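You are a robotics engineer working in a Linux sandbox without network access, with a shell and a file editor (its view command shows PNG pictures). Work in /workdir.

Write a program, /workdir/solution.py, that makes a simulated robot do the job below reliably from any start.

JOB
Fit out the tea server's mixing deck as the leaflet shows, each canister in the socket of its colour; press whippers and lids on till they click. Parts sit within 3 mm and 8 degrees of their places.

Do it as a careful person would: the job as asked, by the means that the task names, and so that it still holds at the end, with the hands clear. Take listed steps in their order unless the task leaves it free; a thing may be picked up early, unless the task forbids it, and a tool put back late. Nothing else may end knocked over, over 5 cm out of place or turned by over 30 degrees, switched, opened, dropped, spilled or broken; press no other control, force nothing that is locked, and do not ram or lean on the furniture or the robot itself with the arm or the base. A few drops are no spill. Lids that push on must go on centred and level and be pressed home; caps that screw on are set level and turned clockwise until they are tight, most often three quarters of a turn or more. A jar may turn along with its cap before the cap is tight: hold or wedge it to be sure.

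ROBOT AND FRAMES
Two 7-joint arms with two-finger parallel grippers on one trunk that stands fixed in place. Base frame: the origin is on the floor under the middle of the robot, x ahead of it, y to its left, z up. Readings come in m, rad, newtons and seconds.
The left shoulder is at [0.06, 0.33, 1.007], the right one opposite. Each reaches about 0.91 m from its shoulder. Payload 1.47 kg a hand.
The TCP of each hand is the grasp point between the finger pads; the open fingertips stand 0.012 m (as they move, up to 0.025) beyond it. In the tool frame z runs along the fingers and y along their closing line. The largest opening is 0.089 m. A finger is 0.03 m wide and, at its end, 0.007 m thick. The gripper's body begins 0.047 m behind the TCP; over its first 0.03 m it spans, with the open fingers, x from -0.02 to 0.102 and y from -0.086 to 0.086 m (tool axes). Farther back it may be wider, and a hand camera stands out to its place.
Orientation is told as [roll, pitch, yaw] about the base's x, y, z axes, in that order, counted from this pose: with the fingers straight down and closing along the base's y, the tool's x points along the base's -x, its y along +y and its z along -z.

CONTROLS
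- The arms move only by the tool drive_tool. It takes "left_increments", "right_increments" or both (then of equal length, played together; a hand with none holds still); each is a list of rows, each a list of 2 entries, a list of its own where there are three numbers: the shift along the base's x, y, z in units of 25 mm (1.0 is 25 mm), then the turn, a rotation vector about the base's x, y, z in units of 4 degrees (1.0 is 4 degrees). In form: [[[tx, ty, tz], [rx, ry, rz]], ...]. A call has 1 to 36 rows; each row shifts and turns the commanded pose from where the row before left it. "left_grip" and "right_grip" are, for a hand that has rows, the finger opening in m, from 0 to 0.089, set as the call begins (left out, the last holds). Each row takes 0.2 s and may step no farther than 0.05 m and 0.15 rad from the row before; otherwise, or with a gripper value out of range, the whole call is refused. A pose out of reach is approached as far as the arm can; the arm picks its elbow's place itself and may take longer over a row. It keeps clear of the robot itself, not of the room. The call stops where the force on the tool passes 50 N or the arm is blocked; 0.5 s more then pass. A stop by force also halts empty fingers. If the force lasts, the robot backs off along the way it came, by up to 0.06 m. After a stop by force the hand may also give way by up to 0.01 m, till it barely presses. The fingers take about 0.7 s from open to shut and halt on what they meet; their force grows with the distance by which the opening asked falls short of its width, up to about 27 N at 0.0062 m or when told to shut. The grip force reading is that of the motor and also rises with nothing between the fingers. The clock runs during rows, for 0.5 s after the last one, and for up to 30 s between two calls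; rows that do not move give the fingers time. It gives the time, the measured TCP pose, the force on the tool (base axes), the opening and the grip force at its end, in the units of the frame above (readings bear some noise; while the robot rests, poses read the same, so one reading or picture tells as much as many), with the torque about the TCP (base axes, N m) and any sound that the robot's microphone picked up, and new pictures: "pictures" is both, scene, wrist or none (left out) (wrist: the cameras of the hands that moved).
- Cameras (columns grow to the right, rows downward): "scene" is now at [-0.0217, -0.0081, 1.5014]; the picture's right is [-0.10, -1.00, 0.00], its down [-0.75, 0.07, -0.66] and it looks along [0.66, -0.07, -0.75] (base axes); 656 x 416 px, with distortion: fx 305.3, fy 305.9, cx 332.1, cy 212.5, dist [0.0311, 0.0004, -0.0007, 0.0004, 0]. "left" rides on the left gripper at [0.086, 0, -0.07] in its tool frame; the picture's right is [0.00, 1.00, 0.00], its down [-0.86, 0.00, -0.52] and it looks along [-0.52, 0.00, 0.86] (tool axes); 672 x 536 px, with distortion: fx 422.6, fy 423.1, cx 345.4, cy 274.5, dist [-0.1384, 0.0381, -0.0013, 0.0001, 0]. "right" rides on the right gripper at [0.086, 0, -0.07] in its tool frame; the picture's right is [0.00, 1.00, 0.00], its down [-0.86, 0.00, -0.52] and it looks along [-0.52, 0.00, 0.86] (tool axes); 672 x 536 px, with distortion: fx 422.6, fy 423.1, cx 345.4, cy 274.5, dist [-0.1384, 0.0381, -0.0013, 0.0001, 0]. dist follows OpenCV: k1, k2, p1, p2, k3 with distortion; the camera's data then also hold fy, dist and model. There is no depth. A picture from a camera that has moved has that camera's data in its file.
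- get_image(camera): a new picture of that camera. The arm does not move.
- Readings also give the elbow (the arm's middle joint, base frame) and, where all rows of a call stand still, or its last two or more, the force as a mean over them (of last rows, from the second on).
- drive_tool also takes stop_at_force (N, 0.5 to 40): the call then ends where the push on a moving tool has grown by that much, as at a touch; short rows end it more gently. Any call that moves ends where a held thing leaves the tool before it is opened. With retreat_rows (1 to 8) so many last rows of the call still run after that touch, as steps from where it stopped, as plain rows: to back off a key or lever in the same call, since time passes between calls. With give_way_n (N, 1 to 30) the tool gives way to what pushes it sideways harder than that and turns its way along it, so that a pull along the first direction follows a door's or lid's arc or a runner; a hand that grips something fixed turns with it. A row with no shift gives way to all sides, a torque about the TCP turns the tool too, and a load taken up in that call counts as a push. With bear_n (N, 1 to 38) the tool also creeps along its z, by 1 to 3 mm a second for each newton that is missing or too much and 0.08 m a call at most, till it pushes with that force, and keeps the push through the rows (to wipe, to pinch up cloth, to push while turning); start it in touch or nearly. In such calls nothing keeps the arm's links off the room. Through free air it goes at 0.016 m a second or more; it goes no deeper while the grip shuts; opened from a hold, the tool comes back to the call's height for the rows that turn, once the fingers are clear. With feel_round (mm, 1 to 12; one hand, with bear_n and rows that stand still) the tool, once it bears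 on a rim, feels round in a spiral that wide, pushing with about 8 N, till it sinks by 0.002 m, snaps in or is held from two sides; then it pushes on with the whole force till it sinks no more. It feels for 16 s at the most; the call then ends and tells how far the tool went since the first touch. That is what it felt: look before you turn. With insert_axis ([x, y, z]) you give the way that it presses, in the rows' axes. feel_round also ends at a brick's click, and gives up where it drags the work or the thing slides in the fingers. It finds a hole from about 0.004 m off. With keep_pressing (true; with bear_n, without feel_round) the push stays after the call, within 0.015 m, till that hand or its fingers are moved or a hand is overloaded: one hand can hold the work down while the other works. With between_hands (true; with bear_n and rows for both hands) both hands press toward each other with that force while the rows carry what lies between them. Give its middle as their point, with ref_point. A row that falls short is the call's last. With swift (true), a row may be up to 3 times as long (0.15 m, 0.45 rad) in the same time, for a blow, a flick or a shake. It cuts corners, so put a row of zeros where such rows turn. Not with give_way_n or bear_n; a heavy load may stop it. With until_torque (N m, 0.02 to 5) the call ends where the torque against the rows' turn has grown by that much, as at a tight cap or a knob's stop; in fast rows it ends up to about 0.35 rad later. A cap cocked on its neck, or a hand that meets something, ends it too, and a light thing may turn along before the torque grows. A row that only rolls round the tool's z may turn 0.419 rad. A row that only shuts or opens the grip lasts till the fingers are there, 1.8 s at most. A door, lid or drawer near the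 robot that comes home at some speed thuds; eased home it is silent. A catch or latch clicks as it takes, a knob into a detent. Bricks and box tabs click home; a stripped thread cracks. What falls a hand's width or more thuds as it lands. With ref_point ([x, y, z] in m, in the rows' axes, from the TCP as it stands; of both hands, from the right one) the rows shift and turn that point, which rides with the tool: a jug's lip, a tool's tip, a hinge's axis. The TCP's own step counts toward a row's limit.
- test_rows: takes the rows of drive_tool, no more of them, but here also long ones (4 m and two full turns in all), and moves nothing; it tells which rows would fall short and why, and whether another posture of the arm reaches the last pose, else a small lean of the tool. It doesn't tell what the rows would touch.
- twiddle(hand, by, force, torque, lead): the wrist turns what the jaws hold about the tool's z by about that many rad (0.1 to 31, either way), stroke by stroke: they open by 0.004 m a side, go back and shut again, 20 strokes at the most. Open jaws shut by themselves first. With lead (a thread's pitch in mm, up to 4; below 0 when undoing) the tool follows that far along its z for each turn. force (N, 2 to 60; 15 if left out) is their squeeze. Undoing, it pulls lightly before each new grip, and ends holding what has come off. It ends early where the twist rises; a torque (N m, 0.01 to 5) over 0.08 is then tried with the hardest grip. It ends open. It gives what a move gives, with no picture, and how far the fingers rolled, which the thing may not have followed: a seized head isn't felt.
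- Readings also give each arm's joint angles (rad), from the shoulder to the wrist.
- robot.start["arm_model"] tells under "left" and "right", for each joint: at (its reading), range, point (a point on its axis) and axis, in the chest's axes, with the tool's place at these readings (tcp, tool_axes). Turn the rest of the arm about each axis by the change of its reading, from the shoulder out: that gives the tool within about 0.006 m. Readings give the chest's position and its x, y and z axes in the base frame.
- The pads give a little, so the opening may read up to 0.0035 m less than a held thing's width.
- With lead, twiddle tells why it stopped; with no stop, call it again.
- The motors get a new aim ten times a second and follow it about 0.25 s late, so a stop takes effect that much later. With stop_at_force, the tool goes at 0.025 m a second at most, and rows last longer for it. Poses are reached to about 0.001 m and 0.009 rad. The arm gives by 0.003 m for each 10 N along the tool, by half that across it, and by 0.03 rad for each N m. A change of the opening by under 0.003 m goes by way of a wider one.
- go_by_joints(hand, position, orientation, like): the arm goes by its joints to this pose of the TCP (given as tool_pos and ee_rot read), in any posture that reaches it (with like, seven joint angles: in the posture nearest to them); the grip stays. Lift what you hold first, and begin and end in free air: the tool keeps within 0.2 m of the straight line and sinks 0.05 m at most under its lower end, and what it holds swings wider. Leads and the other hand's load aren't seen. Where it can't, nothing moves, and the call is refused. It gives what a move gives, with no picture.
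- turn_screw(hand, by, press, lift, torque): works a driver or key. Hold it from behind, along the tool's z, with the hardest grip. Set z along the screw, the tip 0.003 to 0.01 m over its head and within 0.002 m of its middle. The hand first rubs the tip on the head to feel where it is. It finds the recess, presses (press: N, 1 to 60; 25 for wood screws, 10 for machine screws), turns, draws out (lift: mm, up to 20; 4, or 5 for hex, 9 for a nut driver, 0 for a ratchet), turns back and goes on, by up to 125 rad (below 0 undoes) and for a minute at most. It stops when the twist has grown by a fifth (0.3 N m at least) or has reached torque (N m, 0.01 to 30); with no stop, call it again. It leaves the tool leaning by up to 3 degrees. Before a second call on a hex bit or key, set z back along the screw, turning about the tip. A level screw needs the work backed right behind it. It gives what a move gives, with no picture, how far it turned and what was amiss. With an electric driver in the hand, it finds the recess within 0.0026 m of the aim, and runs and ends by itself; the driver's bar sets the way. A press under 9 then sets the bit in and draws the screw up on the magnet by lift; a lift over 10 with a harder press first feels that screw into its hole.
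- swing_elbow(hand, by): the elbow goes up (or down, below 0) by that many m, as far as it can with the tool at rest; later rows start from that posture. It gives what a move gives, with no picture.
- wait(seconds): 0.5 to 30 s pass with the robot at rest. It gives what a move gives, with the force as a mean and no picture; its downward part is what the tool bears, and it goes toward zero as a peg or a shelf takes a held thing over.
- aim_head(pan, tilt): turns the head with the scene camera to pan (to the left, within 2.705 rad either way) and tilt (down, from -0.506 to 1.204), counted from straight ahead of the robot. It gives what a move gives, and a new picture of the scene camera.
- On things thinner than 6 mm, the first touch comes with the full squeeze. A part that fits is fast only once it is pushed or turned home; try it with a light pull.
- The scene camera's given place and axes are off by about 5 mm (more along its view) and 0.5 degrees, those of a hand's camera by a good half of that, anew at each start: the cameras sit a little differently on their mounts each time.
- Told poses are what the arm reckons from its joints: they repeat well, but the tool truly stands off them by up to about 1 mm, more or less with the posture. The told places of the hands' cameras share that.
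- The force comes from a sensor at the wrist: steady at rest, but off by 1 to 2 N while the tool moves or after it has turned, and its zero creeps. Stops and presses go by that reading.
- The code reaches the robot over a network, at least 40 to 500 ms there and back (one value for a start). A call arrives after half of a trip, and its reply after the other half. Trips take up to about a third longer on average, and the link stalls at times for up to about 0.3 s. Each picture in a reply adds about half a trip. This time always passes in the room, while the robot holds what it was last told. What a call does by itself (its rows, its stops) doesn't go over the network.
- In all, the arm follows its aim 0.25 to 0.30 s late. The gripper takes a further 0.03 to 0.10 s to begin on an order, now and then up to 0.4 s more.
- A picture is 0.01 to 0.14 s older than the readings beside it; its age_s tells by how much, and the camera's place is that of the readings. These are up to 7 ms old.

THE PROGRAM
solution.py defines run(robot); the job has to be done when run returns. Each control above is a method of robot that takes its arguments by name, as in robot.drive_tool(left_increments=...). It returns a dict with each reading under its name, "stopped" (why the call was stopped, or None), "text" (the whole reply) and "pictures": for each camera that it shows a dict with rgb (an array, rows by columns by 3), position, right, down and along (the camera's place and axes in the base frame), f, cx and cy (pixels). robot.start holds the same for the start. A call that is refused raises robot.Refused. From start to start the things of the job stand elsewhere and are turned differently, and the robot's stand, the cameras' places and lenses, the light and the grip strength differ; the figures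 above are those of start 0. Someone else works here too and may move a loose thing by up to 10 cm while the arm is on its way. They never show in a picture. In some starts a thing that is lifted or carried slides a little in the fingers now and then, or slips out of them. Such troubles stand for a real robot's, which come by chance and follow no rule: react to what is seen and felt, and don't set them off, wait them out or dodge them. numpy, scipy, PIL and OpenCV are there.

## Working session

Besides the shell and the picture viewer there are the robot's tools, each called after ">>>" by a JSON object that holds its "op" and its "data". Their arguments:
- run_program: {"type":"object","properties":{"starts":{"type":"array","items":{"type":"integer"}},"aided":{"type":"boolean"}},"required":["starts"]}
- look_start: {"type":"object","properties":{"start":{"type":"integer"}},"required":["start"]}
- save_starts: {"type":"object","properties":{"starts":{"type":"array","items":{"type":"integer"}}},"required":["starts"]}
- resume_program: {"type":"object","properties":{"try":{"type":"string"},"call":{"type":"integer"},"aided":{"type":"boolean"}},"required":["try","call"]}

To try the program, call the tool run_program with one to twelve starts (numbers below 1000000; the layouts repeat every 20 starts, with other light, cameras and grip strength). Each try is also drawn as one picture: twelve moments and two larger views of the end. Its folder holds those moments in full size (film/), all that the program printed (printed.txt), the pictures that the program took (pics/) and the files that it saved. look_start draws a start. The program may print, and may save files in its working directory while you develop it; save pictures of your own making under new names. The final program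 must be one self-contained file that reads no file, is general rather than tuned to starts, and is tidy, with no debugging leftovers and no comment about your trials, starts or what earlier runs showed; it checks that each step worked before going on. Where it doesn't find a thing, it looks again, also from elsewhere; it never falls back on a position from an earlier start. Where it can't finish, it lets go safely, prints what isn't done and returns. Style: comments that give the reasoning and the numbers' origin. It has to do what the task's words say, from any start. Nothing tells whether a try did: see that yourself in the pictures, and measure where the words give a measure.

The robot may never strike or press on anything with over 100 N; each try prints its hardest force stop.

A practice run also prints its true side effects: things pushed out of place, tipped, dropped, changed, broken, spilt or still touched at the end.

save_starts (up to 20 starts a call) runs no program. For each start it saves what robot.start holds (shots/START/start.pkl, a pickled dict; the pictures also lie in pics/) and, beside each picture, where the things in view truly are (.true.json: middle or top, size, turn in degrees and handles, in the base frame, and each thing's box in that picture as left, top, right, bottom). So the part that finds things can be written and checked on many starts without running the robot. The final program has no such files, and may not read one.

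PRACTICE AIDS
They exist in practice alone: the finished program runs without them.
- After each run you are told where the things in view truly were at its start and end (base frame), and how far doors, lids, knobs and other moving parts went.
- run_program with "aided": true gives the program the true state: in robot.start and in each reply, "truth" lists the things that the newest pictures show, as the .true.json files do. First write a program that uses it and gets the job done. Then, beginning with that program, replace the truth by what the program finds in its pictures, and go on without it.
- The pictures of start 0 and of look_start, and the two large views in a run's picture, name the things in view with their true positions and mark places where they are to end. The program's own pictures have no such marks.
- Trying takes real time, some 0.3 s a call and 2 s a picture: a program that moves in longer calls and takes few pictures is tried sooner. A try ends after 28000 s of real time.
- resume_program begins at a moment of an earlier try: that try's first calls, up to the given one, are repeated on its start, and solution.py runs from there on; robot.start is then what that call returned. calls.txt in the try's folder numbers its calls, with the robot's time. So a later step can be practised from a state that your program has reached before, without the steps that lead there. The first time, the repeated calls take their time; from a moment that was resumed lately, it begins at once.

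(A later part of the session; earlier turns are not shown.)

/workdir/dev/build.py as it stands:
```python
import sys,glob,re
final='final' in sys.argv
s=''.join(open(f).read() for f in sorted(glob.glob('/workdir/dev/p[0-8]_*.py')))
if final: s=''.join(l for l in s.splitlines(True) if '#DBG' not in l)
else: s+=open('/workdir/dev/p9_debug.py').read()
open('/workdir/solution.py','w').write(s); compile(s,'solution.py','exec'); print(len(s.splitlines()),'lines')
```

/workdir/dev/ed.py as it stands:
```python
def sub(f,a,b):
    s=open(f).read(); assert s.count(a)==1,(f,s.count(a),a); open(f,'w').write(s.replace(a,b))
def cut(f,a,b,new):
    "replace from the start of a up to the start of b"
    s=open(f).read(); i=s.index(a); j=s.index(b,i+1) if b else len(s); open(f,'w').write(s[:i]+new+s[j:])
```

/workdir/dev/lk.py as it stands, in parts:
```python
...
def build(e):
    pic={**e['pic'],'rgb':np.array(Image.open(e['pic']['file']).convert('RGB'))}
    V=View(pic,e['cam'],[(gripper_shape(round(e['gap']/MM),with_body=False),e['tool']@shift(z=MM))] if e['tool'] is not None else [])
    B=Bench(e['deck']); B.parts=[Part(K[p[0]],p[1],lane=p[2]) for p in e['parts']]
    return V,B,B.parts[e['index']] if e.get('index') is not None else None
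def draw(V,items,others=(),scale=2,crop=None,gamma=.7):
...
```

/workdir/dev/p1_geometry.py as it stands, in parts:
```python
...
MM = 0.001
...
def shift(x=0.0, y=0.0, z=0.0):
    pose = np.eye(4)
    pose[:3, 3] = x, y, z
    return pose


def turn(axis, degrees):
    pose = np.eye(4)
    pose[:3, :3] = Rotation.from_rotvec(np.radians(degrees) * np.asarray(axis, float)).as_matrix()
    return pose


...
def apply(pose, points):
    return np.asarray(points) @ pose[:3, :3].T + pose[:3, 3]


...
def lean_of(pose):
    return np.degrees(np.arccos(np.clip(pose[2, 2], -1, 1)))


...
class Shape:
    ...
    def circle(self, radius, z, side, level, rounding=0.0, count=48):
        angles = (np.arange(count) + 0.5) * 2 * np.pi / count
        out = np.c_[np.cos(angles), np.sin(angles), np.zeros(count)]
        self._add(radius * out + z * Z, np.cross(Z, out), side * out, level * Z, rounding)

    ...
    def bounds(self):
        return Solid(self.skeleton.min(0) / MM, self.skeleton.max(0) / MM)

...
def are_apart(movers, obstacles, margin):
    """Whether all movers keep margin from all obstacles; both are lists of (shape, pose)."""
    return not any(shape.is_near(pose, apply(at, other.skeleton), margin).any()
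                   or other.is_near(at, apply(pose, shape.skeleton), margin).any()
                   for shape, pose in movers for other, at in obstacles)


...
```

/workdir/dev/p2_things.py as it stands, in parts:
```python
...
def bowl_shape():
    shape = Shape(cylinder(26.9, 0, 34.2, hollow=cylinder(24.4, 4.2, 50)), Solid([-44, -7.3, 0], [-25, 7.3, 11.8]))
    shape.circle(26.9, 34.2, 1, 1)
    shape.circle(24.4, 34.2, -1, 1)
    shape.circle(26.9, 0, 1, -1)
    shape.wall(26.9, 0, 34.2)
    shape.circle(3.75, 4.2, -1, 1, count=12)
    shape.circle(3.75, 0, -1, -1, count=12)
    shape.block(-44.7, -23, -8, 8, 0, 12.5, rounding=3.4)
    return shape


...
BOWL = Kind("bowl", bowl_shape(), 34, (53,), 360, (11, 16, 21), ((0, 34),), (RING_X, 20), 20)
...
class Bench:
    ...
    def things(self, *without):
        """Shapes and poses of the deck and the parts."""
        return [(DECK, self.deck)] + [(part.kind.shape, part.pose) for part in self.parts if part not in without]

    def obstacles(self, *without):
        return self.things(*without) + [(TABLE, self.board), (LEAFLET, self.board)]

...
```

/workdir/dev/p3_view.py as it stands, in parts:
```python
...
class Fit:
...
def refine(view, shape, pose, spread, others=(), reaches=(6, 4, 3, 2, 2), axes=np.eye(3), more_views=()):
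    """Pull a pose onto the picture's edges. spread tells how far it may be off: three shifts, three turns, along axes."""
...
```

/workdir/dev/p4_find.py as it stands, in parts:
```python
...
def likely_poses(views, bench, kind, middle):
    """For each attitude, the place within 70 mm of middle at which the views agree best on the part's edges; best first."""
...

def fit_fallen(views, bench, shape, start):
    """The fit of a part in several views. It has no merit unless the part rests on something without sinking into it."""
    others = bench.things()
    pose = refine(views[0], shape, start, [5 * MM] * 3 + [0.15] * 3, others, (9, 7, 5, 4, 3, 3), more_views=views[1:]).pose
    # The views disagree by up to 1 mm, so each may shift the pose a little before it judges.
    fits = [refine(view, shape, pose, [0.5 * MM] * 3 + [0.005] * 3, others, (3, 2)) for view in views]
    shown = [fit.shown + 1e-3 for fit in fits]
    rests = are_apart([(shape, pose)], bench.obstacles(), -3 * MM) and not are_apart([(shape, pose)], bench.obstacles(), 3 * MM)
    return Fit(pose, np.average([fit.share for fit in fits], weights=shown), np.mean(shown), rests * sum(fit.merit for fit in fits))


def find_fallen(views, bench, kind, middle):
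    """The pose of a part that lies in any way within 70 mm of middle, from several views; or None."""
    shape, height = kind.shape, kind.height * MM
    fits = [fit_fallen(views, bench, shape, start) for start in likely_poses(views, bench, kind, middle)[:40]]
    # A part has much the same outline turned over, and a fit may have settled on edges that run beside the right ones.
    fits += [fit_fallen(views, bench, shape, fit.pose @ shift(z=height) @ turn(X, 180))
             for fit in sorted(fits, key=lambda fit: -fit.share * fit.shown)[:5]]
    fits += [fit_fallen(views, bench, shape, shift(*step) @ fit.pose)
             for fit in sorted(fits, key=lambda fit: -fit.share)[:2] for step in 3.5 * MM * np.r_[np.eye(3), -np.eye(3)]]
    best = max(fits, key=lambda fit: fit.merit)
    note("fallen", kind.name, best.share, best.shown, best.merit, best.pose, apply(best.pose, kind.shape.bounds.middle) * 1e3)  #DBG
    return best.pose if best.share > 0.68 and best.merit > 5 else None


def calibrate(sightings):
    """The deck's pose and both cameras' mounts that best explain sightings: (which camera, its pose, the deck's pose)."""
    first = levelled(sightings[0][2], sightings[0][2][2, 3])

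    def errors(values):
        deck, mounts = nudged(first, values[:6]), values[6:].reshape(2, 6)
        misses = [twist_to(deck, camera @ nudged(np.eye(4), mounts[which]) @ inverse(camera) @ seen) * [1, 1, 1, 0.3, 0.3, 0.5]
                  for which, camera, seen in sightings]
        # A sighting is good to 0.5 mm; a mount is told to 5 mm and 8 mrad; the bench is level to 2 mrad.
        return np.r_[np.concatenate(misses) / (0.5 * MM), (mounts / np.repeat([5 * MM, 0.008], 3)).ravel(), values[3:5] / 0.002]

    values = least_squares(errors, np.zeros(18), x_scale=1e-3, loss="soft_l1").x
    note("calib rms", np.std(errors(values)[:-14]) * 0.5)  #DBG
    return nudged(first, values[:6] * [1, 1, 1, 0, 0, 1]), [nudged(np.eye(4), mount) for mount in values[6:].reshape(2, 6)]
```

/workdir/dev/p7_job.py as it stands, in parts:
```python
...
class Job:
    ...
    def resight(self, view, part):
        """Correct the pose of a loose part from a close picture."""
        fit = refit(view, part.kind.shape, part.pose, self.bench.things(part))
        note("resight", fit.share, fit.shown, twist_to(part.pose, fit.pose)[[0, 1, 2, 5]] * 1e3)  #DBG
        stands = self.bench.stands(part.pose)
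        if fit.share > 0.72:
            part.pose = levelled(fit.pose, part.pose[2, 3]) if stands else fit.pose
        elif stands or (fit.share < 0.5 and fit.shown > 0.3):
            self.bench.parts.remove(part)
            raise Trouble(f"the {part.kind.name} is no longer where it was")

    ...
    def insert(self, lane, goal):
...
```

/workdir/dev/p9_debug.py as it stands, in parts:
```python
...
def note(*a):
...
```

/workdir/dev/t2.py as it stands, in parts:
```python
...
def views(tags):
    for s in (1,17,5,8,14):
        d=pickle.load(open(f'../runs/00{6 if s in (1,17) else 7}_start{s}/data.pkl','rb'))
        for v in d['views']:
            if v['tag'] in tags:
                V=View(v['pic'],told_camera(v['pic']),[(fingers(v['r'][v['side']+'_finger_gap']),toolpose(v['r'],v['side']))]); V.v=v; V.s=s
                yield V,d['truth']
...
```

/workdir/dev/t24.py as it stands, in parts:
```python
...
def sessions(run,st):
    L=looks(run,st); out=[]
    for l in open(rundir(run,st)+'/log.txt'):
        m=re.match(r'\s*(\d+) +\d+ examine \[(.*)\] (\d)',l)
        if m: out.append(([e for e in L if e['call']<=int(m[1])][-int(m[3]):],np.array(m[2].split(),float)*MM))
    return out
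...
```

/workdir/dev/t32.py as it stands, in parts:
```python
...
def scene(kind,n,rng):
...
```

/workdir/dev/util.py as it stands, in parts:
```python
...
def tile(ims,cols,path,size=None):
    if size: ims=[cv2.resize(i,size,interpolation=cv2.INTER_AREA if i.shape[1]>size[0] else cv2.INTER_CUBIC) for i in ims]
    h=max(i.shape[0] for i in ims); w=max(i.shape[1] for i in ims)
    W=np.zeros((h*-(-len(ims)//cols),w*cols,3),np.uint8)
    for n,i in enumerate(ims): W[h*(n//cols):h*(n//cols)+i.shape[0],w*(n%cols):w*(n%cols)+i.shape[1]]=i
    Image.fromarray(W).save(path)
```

```bash
cd /workdir/dev && python3 - <<'E'
import sys; sys.argv=['x']
from t24 import *
es,pt=sessions(19,45)[0]
Vs=[build(e)[0] for e in es]; B=build(es[-1])[1]
print([(p.kind.name,(p.pose[:3,3]*1e3).round()) for p in B.parts if p.kind is BOWL])
p=shift(.5786,-.328,.784)@turn(Z,-74)@turn(X,180)
f=fit_fallen(Vs,B,BOWL.shape,p); note(f.share,f.shown,f.merit,f.pose)
for V in Vs:
    g=refine(V,BOWL.shape,f.pose,[0.5*MM]*3+[.005]*3,B.things(),(3,2)); note(g.share,g.shown,g.merit)
tile([draw(V,[(BOWL.shape,f.pose)],B.things(),scale=2,crop=220,gamma=1.3) for V in Vs],4,'/tmp/a.png')
L=likely_poses(Vs,B,BOWL,pt)
print([round(lean_of(p)) for p in L[:60]]); print([i for i,p in enumerate(L) if lean_of(p)>160][:10])
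for s in L[:8]:
    f=fit_fallen(Vs,B,BOWL.shape,s); note(f.share,f.shown,f.merit,f.pose)
E
```

```text
[('bowl', array([653.,  15., 770.])), ('bowl', array([ 579., -400.,  750.]))]
  0    0 0.94 0.66 0.00 <578 -329 782 h-73 t1>
  0    0 0.93 0.64 27.88
  0    0 0.97 0.72 35.19
  0    0 0.91 0.64 28.80
  0    0 0.96 0.63 27.70
[180, 0, 15, 15, 0, 15, 0, 15, 165, 0, 0, 15, 15, 0, 15, 0, 15, 15, 15, 30, 15, 165, 15, 15, 15, 15, 15, 15, 15, 15, 165, 15, 15, 15, 180, 30, 0, 15, 0, 0, 30, 15, 15, 15, 30, 15, 15, 30, 180, 15, 15, 30, 180, 15, 15, 15, 15, 30, 15, 15]
[0, 8, 21, 30, 34, 48, 52, 78, 81, 87]
  0    0 0.94 0.66 0.00 <578 -329 782 h-73 t1>
  0    0 0.49 0.86 -0.00 <578.2 -329.3 747.6 y-79.3 l0.6>
  0    0 0.40 0.87 -0.00 <573.9 -326.6 750.5 y-68.0 l9.3>
  0    0 0.42 0.87 -0.00 <578.0 -323.4 748.6 y-71.4 l13.3>
  0    0 0.52 0.82 -0.00 <578.1 -329.4 747.6 y75.3 l0.9>
  0    0 0.47 0.85 -0.00 <578.1 -329.6 747.6 y-90.4 l1.5>
  0    0 0.50 0.85 -0.00 <578.2 -329.3 747.5 y38.0 l0.6>
  0    0 0.54 0.81 -0.00 <578.1 -328.8 747.3 y88.0 l0.9>
```

View /tmp/a.png

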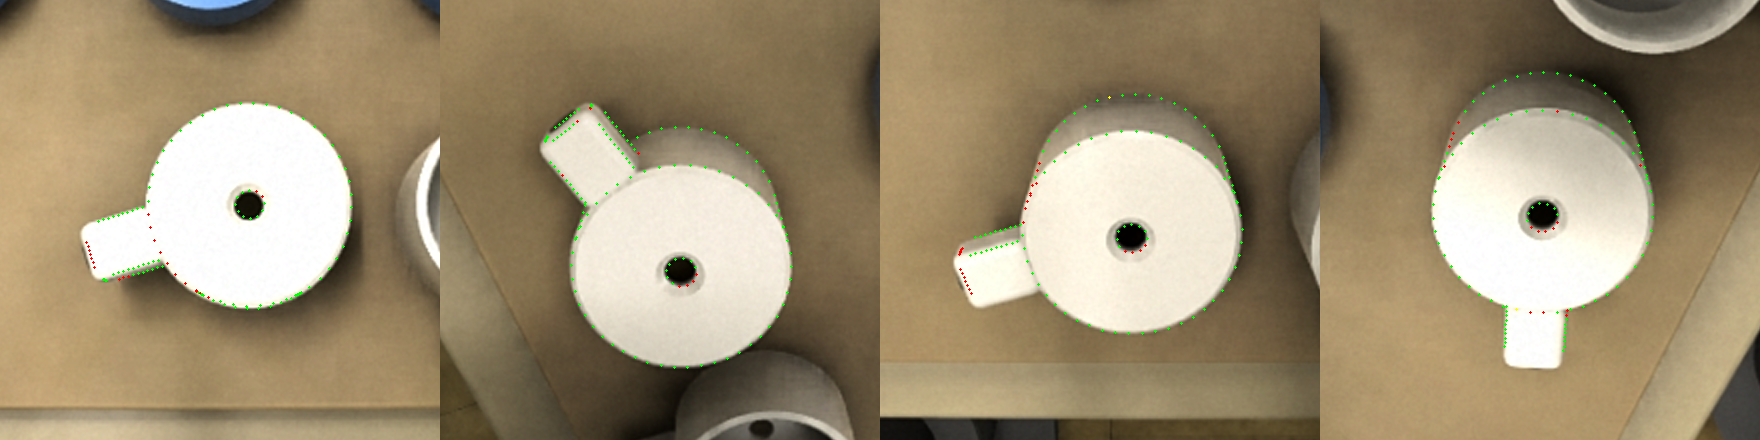

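```bash
cd /workdir/dev && cat > /tmp/e7.py <<'E'
import sys; sys.path.insert(0,'/workdir/dev')
from ed import *
cut('p4_find.py','def fit_fallen(','def calibrate(','''def fit_fallen(views, bench, shape, start):
    """The fit of a part in several views. Unless it is very clear, it has to rest on something without sinking into it."""
    others = bench.things()
    pose = refine(views[0], shape, start, [5 * MM] * 3 + [0.15] * 3, others, (9, 7, 5, 4, 3, 3), more_views=views[1:]).pose
    # The views disagree by up to 1 mm, so each may shift the pose a little before it judges.
    fits = [refine(view, shape, pose, [0.5 * MM] * 3 + [0.005] * 3, others, (3, 2)) for view in views]
    shown = np.array([fit.shown + 1e-3 for fit in fits])
    share = np.average([fit.share for fit in fits], weights=shown)
    sinks, touches = (not are_apart([(shape, pose)], bench.obstacles(), margin) for margin in (-4 * MM, 3 * MM))
    belief = 1 if touches and not sinks else 0.6 if share > 0.85 and shown.mean() > 0.4 else 0
    return Fit(pose, share, shown.mean(), belief * sum(fit.merit for fit in fits))


def find_fallen(views, bench, kind, middle):
    """The pose of a part that lies in any way within 70 mm of middle, from several views; or None."""
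    fits = [fit_fallen(views, bench, kind.shape, start) for start in likely_poses(views, bench, kind, middle)[:40]]
    for fit in sorted(fits, key=lambda fit: -fit.share)[:2]:     # it may have settled on edges that run beside the right ones
        fits += [fit_fallen(views, bench, kind.shape, shift(*step) @ fit.pose) for step in 3.5 * MM * np.r_[np.eye(3), -np.eye(3)]]
    best = max(fits, key=lambda fit: fit.merit)
    note("fallen", kind.name, best.share, best.shown, best.merit, best.pose, apply(best.pose, kind.shape.bounds.middle) * 1e3)  #DBG
    return best.pose if best.share > 0.68 and best.merit > 5 else None


''')
sub('p2_things.py','''    shape.circle(3.75, 0, -1, -1, count=12)
''','')
E
python3 /tmp/e7.py && python3 build.py && (timeout 570 python3 t24.py 19:45 > /tmp/o1 2>&1 &  timeout 570 python3 t24.py 18:41:2 18:43 > /tmp/o2 2>&1; wait); cut -c1-200 /tmp/o1 /tmp/o2
```

```text
1907 lines
19:45 0 bowl 32 s err [-0.3 -2.  -2.1] lean 179 180 6 s   0    0 bowl right 72.81 71.00 <575 -323 778 h-62 t50> <567 -281 787 h-0 t35> 95.00
19:45 1 bowl NONE 29 [653.  14. 750.] [([0.643, 0.015, 0.787], 0)]
19:45 2 bowl NONE 30 [653. -64. 750.] [([0.643, 0.015, 0.787], 0)]
19:45 3 bowl NONE 32 [ 653. -142.  750.] []
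19:45 4 bowl NONE 31 [732.  15. 750.] [([0.643, 0.015, 0.787], 0)]
19:45 5 bowl NONE 33 [732. -63. 750.] []
19:45 6 bowl NONE 32 [ 732. -141.  750.] []
18:41:2 2 canister 70 s err [-0.5  0.4 -0. ] lean 90 90 4 s   0    0 canister left 55.48 66.00 <670.2 117.4 817.7 y-97.1 l140.8> <622 -240 814 h-15 t30> 90.00
18:43 0 bowl NONE 30 [ 546. -215.  973.] []
18:43 1 bowl NONE 32 [ 619. -362.  770.] [([0.557, -0.338, 0.767], 0)]
18:43 2 bowl NONE 32 [655.  74. 750.] [([0.645, 0.074, 0.787], 0)]
18:43 3 bowl NONE 33 [652.  -4. 750.] [([0.645, 0.074, 0.787], 0)]
18:43 4 bowl NONE 33 [649. -82. 750.] []
18:43 5 bowl NONE 30 [734.  72. 750.] [([0.645, 0.074, 0.787], 0)]
18:43 6 bowl NONE 30 [731.  -6. 750.] []
18:43 7 bowl NONE 32 [728. -84. 750.] []
```

```bash
cd /workdir && awk '$1>=56 && $1<=70' runs/019_start44/log.txt | cut -c1-150; ls shots | tr '\n' ' '; ls shots/3 shots/3/pics; python3 - <<'E'
from PIL import Image; import numpy as np, glob, cv2
ims=[]
for s in range(20):
    f=sorted(glob.glob(f'/workdir/shots/{s}/pics/*scene.png'))
    if f: ims.append(cv2.resize(np.array(Image.open(f[0]).convert('RGB'))[40:200,230:430],None,fx=1.6,fy=1.6,interpolation=cv2.INTER_CUBIC))
Image.fromarray(np.vstack([np.hstack(ims[i:i+5]) for i in range(0,len(ims)//5*5,5)])).save('/tmp/a.png')
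E
```

```text
 58  123 check 0.95 0.61 [1.3 -0.5 0.0 0.7 -3.3 0.0]
 58  123 STAGED flip bowl right <584 -374 777 h-33 t40> <565 -354 795 h-120 t50> 90.00
 60  131 resight 0.96 0.63 [0.5 -1.9 -1.2 0.0]
 62  135 resight 0.60 0.34 [-0.7 0.2 0.2 -0.0]
 62  135 TROUBLE the bowl is no longer where it was
 65  142 find bowl 0.67 [577.8 -371.4 770.7] 1.00 0.88 0.99 <580.3 -371.9 750.6 y1.2 l0.1>
 65  142 nose 1.00 1.00
 65  142 == bowl 2 right 0.91 75.00 <579 -372 785 h-10 t10> <648 -112 805 h-10 t10>
 67  146 resight 0.96 0.75 [0.3 -0.3 -0.4 -0.2]
 69  150 resight 0.93 0.71 [0.1 -0.1 -0.4 -0.0]
 70  153 grip 52.90 [-0.1 0.1 0.2]
0 1 10 11 12 13 14 15 16 17 18 19 2 3 4 5 6 7 8 9 shots/3:
pics
start.pkl

shots/3/pics:
000_left.json
000_left.png
000_left.true.json
000_right.json
000_right.png
000_right.true.json
000_scene.json
000_scene.png
000_scene.true.json
```

View /tmp/a.png

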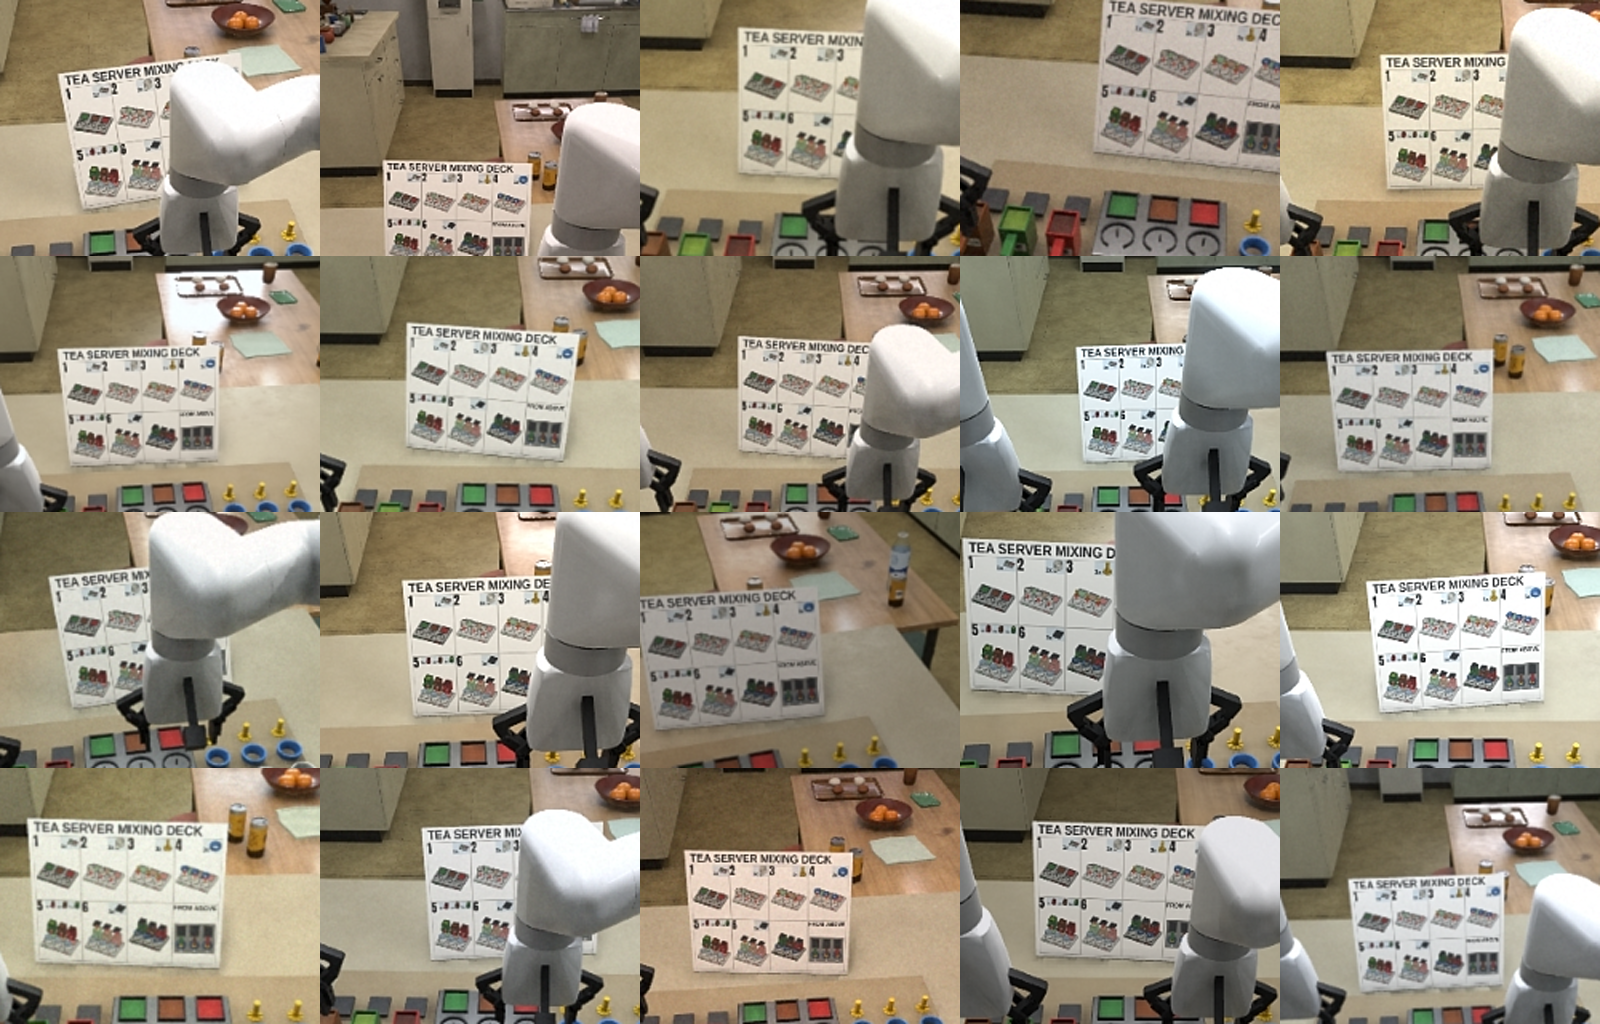

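```bash
cd /workdir/dev && python3 - <<'E'
import sys; sys.path.insert(0,'/workdir/dev')
from ed import *
sub('p7_job.py',"elif stands or (fit.share < 0.5 and fit.shown > 0.3):","elif (stands and fit.shown > 0.45) or (fit.share < 0.5 and fit.shown > 0.3):")
E
awk 'length>120 && !/#DBG/ {print FILENAME":"FNR": "$0}' p[0-8]_*.py; python3 -m pyflakes --version; python3 - <<'E'
import re,glob,ast,collections
s=''.join(l for f in sorted(glob.glob('/workdir/dev/p[0-8]_*.py')) for l in open(f) if '#DBG' not in l)
t=ast.parse(s); names=collections.Counter(re.findall(r'\w+',re.sub(r'"""[\s\S]*?"""|#.*','',s)))
defs=set()
for n in ast.walk(t):
    if isinstance(n,(ast.FunctionDef,ast.ClassDef)): defs.add(n.name)
    if isinstance(n,ast.Name) and isinstance(n.ctx,ast.Store): defs.add(n.id)
    if isinstance(n,ast.Attribute) and isinstance(n.ctx,ast.Store): defs.add(n.attr)
    if isinstance(n,ast.arg): defs.add(n.arg)
print('once:',[d for d in defs if names[d]<2])
for f in ast.walk(t):
    if isinstance(f,ast.FunctionDef):
        st={n.id for n in ast.walk(f) if isinstance(n,ast.Name) and isinstance(n.ctx,ast.Store)}|{a.arg for a in f.args.args}
        ld={n.id for n in ast.walk(f) if isinstance(n,ast.Name) and isinstance(n.ctx,ast.Load)}
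        if st-ld-{'_','self'}: print(f.name,st-ld-{'_','self'})
la={n.attr for n in ast.walk(t) if isinstance(n,ast.Attribute) and isinstance(n.ctx,ast.Load)}
print('attr never read:',{n.attr for n in ast.walk(t) if isinstance(n,ast.Attribute) and isinstance(n.ctx,ast.Store)}-la)
E
```

```text
p1_geometry.py:167:         """Edges round an anticlockwise polygon. Its wall faces out (side 1) or in (-1), its flat up (level 1) or down."""
p2_things.py:98:         """The turns (degrees) at which the pads meet it squarely. A round part is a 16-gon that would roll off its corners."""
p2_things.py:105: WHIPPER = Kind("whipper", whipper_shape(), 39, (13,), 0, (19, 23, 27), ((2, 38), (0, 2, 32)), (RING_X, 25), 15, clicks=True)
p2_things.py:108: LID = Kind("lid", lid_shape(), 16, (48, 58), 180, (7, 8.5), ((6.3, 16),), (SOCKET_X, 96), 6, clicks=True, carrier=CANISTER, stand_off=70)
p3_view.py:84:         return edges[self.in_sight(placed, others) & (shape.first_hit(pose, self.eye, placed - self.eye, -0.3 * MM) > 1)]
p3_view.py:136:     return Fit(pose, share, len(edges) / len(shape.outline(apply(inverse(pose), view.eye))), (share - 0.55) * edges.weight.sum())
p3_view.py:140:     """For each edge sample: how far off the picture's edge lies, how a twist changes that, its weight and its leeway."""
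p3_view.py:154:     """Pull a pose onto the picture's edges. spread tells how far it may be off: three shifts, three turns, along axes."""
p4_find.py:47:         ridges = np.stack([self.view.sample(ridge, self.pixels / 2) for ridge in self.view.coarse.ridges], -1) * self.unexplained[..., None]
p4_find.py:54:         """Hue of a thing in degrees: about -13 for red, -46 for brown, -120 for green. Glare pales but doesn't turn it."""
p4_find.py:72:     fit = best_fit(view, shape, [pose] + search(view.coarse, shape, [pose], grid(steps, steps, [0]), others), RESTING, others)
p4_find.py:83:         load = [(part.kind.shape, pose @ inverse(bench.deck) @ part.pose) for part in bench.parts if part.lane is not None]
p4_find.py:84:         return refit(view, DECK, pose, load + bench.things(*(part for part in bench.parts if part.lane is not None))[1:], reach=5)
p4_find.py:89:     starts = search(view.coarse, DECK, [bench.deck @ turn(Z, angle) for angle in span(40, 1.5)], grid(span(110, 2), span(110, 2), [0]))
p4_find.py:98:     """The fit of a part in the fingers, and whether it has slid. The pads leave it free to sink and to pitch, little else."""
p4_find.py:123:     starts = [close for pose in rough[:3] for close in search(view, kind.shape, [pose @ turn(Z, angle) for angle in angles],
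p4_find.py:124:                                                               grid(span(2.8, 0.7), span(2.8, 0.7), [0]), others, most=300)[:1]]
p4_find.py:139:     """Add the missing parts that stand on the board: colour tells where to try, edges decide. Gives the places left in doubt."""
p4_find.py:159:                 if promise.max() > 0.2 and (bench.is_on_board(middle, -5 * MM) or kind not in (BOWL, LID)):  # the table is grey too
p4_find.py:175:         ridges = np.array([np.where(cv2.dilate(mask, np.ones((5, 5))), np.minimum(ridge, 0), cv2.dilate(ridge, np.ones((3, 3))))
p4_find.py:181:         seen &= np.linalg.norm(points - view.eye, axis=1) < colours.depth(view.blockers + bench.obstacles(), 0)[raster] + 3 * MM
p4_find.py:196:     """For each attitude, the place within 70 mm of middle at which the views agree best on the part's edges; best first."""
p4_find.py:227:     """The fit of a part in several views. Unless it is very clear, it has to rest on something without sinking into it."""
p4_find.py:229:     pose = refine(views[0], shape, start, [5 * MM] * 3 + [0.15] * 3, others, (9, 7, 5, 4, 3, 3), more_views=views[1:]).pose
p4_find.py:242:     for fit in sorted(fits, key=lambda fit: -fit.share)[:2]:     # it may have settled on edges that run beside the right ones
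p4_find.py:243:         fits += [fit_fallen(views, bench, kind.shape, shift(*step) @ fit.pose) for step in 3.5 * MM * np.r_[np.eye(3), -np.eye(3)]]
p4_find.py:250:     """The deck's pose and both cameras' mounts that best explain sightings: (which camera, its pose, the deck's pose)."""
p4_find.py:255:         misses = [twist_to(deck, camera @ nudged(np.eye(4), mounts[which]) @ inverse(camera) @ seen) * [1, 1, 1, 0.3, 0.3, 0.5]
p4_find.py:258:         return np.r_[np.concatenate(misses) / (0.5 * MM), (mounts / np.repeat([5 * MM, 0.008], 3)).ravel(), values[3:5] / 0.002]
p4_find.py:262:     return nudged(first, values[:6] * [1, 1, 1, 0, 0, 1]), [nudged(np.eye(4), mount) for mount in values[6:].reshape(2, 6)]
p5_hand.py:81:         """From the shoulder to the wrist, which by the arm's model lies 247 mm behind the TCP and 76 mm off its axis."""
p5_hand.py:92:         """The sine of the angle by which the tool points below the forearm's axis. Passing 0, the wrist may flip over."""
p5_hand.py:105:         """Poses from start to goal: the straight way, drawn toward the shoulder where it would leave the arm's reach."""
p5_hand.py:114:         """With the elbow up the third and fifth joint read about 0. Once they run off, other joints soon reach their ends."""
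p5_hand.py:176:         return [(gripper_shape(round(self.gap / MM)), tool)] + ([(self.part.kind.shape, tool @ self.hold)] if self.part else [])
p6_plan.py:33:     return has_room(bench.obstacles(part), tool, gap, margin) and has_room([(part.kind.shape, goal)], tool, gap, -1 * MM)
p6_plan.py:103:     tilt = np.degrees(np.arctan2(tools[..., 2, 0], -tools[..., 2, 2]))      # above 0 it lifts the camera for a better view
p6_plan.py:142:             gaps[g] = widest_gap(bench.obstacles(part) + [(part.kind.shape, start)], start @ grips[g], widths[g], PICK_ROOMS, 2.5 * MM)
p6_plan.py:170:     """Let go within 25 degrees of upright, a part settles on its foot. Failing that it is laid on its side for another go.
p6_plan.py:178:     """The pose, on a free spot and as upright as the hand can get it, in which to let go of a held part; and its cost."""
p6_plan.py:187:     crowding = sum(np.any([other.is_near(at, places + 15 * MM * Z, margin * MM) for other, at in others], axis=0) * weight
p6_plan.py:191:     crowding = crowding + 3 * np.linalg.norm(places - part.pose[:3, 3], axis=1) + 1.5 * ~bench.is_on_board(places, -50 * MM)
p6_plan.py:194:     # A lying part is easiest to stand up with its top toward the robot: the fingers can then start out pointing forward.
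p6_plan.py:199:         if are_apart([(shape, goals[index])], others, 20 * MM) and can_release(bench, part, goals[index], goals[index] @ inverse(hold), width):
p6_plan.py:205:     """Hands and grips for a part that lies anyhow, best first, each with its cost and the parts that would have to go first."""
p6_plan.py:214:     costs = np.array([strain(hand, tools) for hand in hands]) + np.where(lowest > bench.level - 9 * MM, grip_costs, np.inf)
p6_plan.py:222:     blocked = np.any([shape.is_near(pose, clouds, 1.2 * MM).any(1) for shape, pose in bench.obstacles(*movable)], axis=0)
p6_plan.py:232:     """A leg that takes a part, however it lies, to a free spot, or else one that takes away what hems it in; or None."""
p7_job.py:15:         self.is_inspected = True        # no longer so after each step of the leaflet, and after anything may have fallen
p7_job.py:23:         if hand.twist > MOST_TWIST:     # a joint at its end would turn the tool off its way, so it first gets well clear
p7_job.py:83:         """Look at the deck from several sides; that shows how the cameras sit on their mounts, and the sockets' hues."""
p7_job.py:88:             for x, z, yaw, tilt in ((-10, 170, 0, 30), (-15, 150, -45, 20), (-45, 135, 0, 0), (-35, 135, 60, 15), (0, 130, 20, 38)):
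p7_job.py:96:                     hues.append([colours.hue(socket_floor, Bench(fit.pose).seat(CANISTER, lane)) for lane in range(len(LANES))])
p7_job.py:114:         """Follow the loose parts that the picture shows well; forget those that fit worse than share. Tells if any did."""
p7_job.py:132:         for heading, tilts in ((0, range(45, 10, -5)), (70, range(0, 50, 5)), (0, range(0, 30, 5)), (-70, range(0, 50, 5))):
p7_job.py:143:                 self.bench.parts.append(Part(kind, levelled(pose, self.bench.level) if self.bench.stands(pose) else pose, hue))
p7_job.py:146:         """Look round from above until every part is known; after trouble at the point near first, and from more sides."""
p7_job.py:148:         places = [(-75, -250), (-75, 250), (-40, 0), (-130, -150), (-130, 150), (-20, -380), (-20, 380), (-150, -330), (-150, 330)]
p7_job.py:151:             places = [(min(x - 45, -30), y)] + sorted(places, key=lambda place: np.hypot(place[0] + 45 - x, place[1] - y))
p7_job.py:211:         """A part counts as fitted once a picture shows it in its place with the fingers off it, or it has clicked there."""
p7_job.py:234:                 starts = search(view, shape, [seat @ turn(Z, angle) for angle in span(14 if part.kind is BOWL else 0, 2)],
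p7_job.py:288:         """Hover over the part's place, with part and place measured in one picture. Gives the tool pose that seats it."""
p7_job.py:335:         self.hand.move(shift(z=self.hand.aim[2, 3] - tool[2, 3]) @ tool, shift(z=-10 * MM) @ tool, step=0.0025, stop_at_force=3)
once: ['__len__', '__getitem__']
attr never read: set()
python3.13: No module named pyflakes
```

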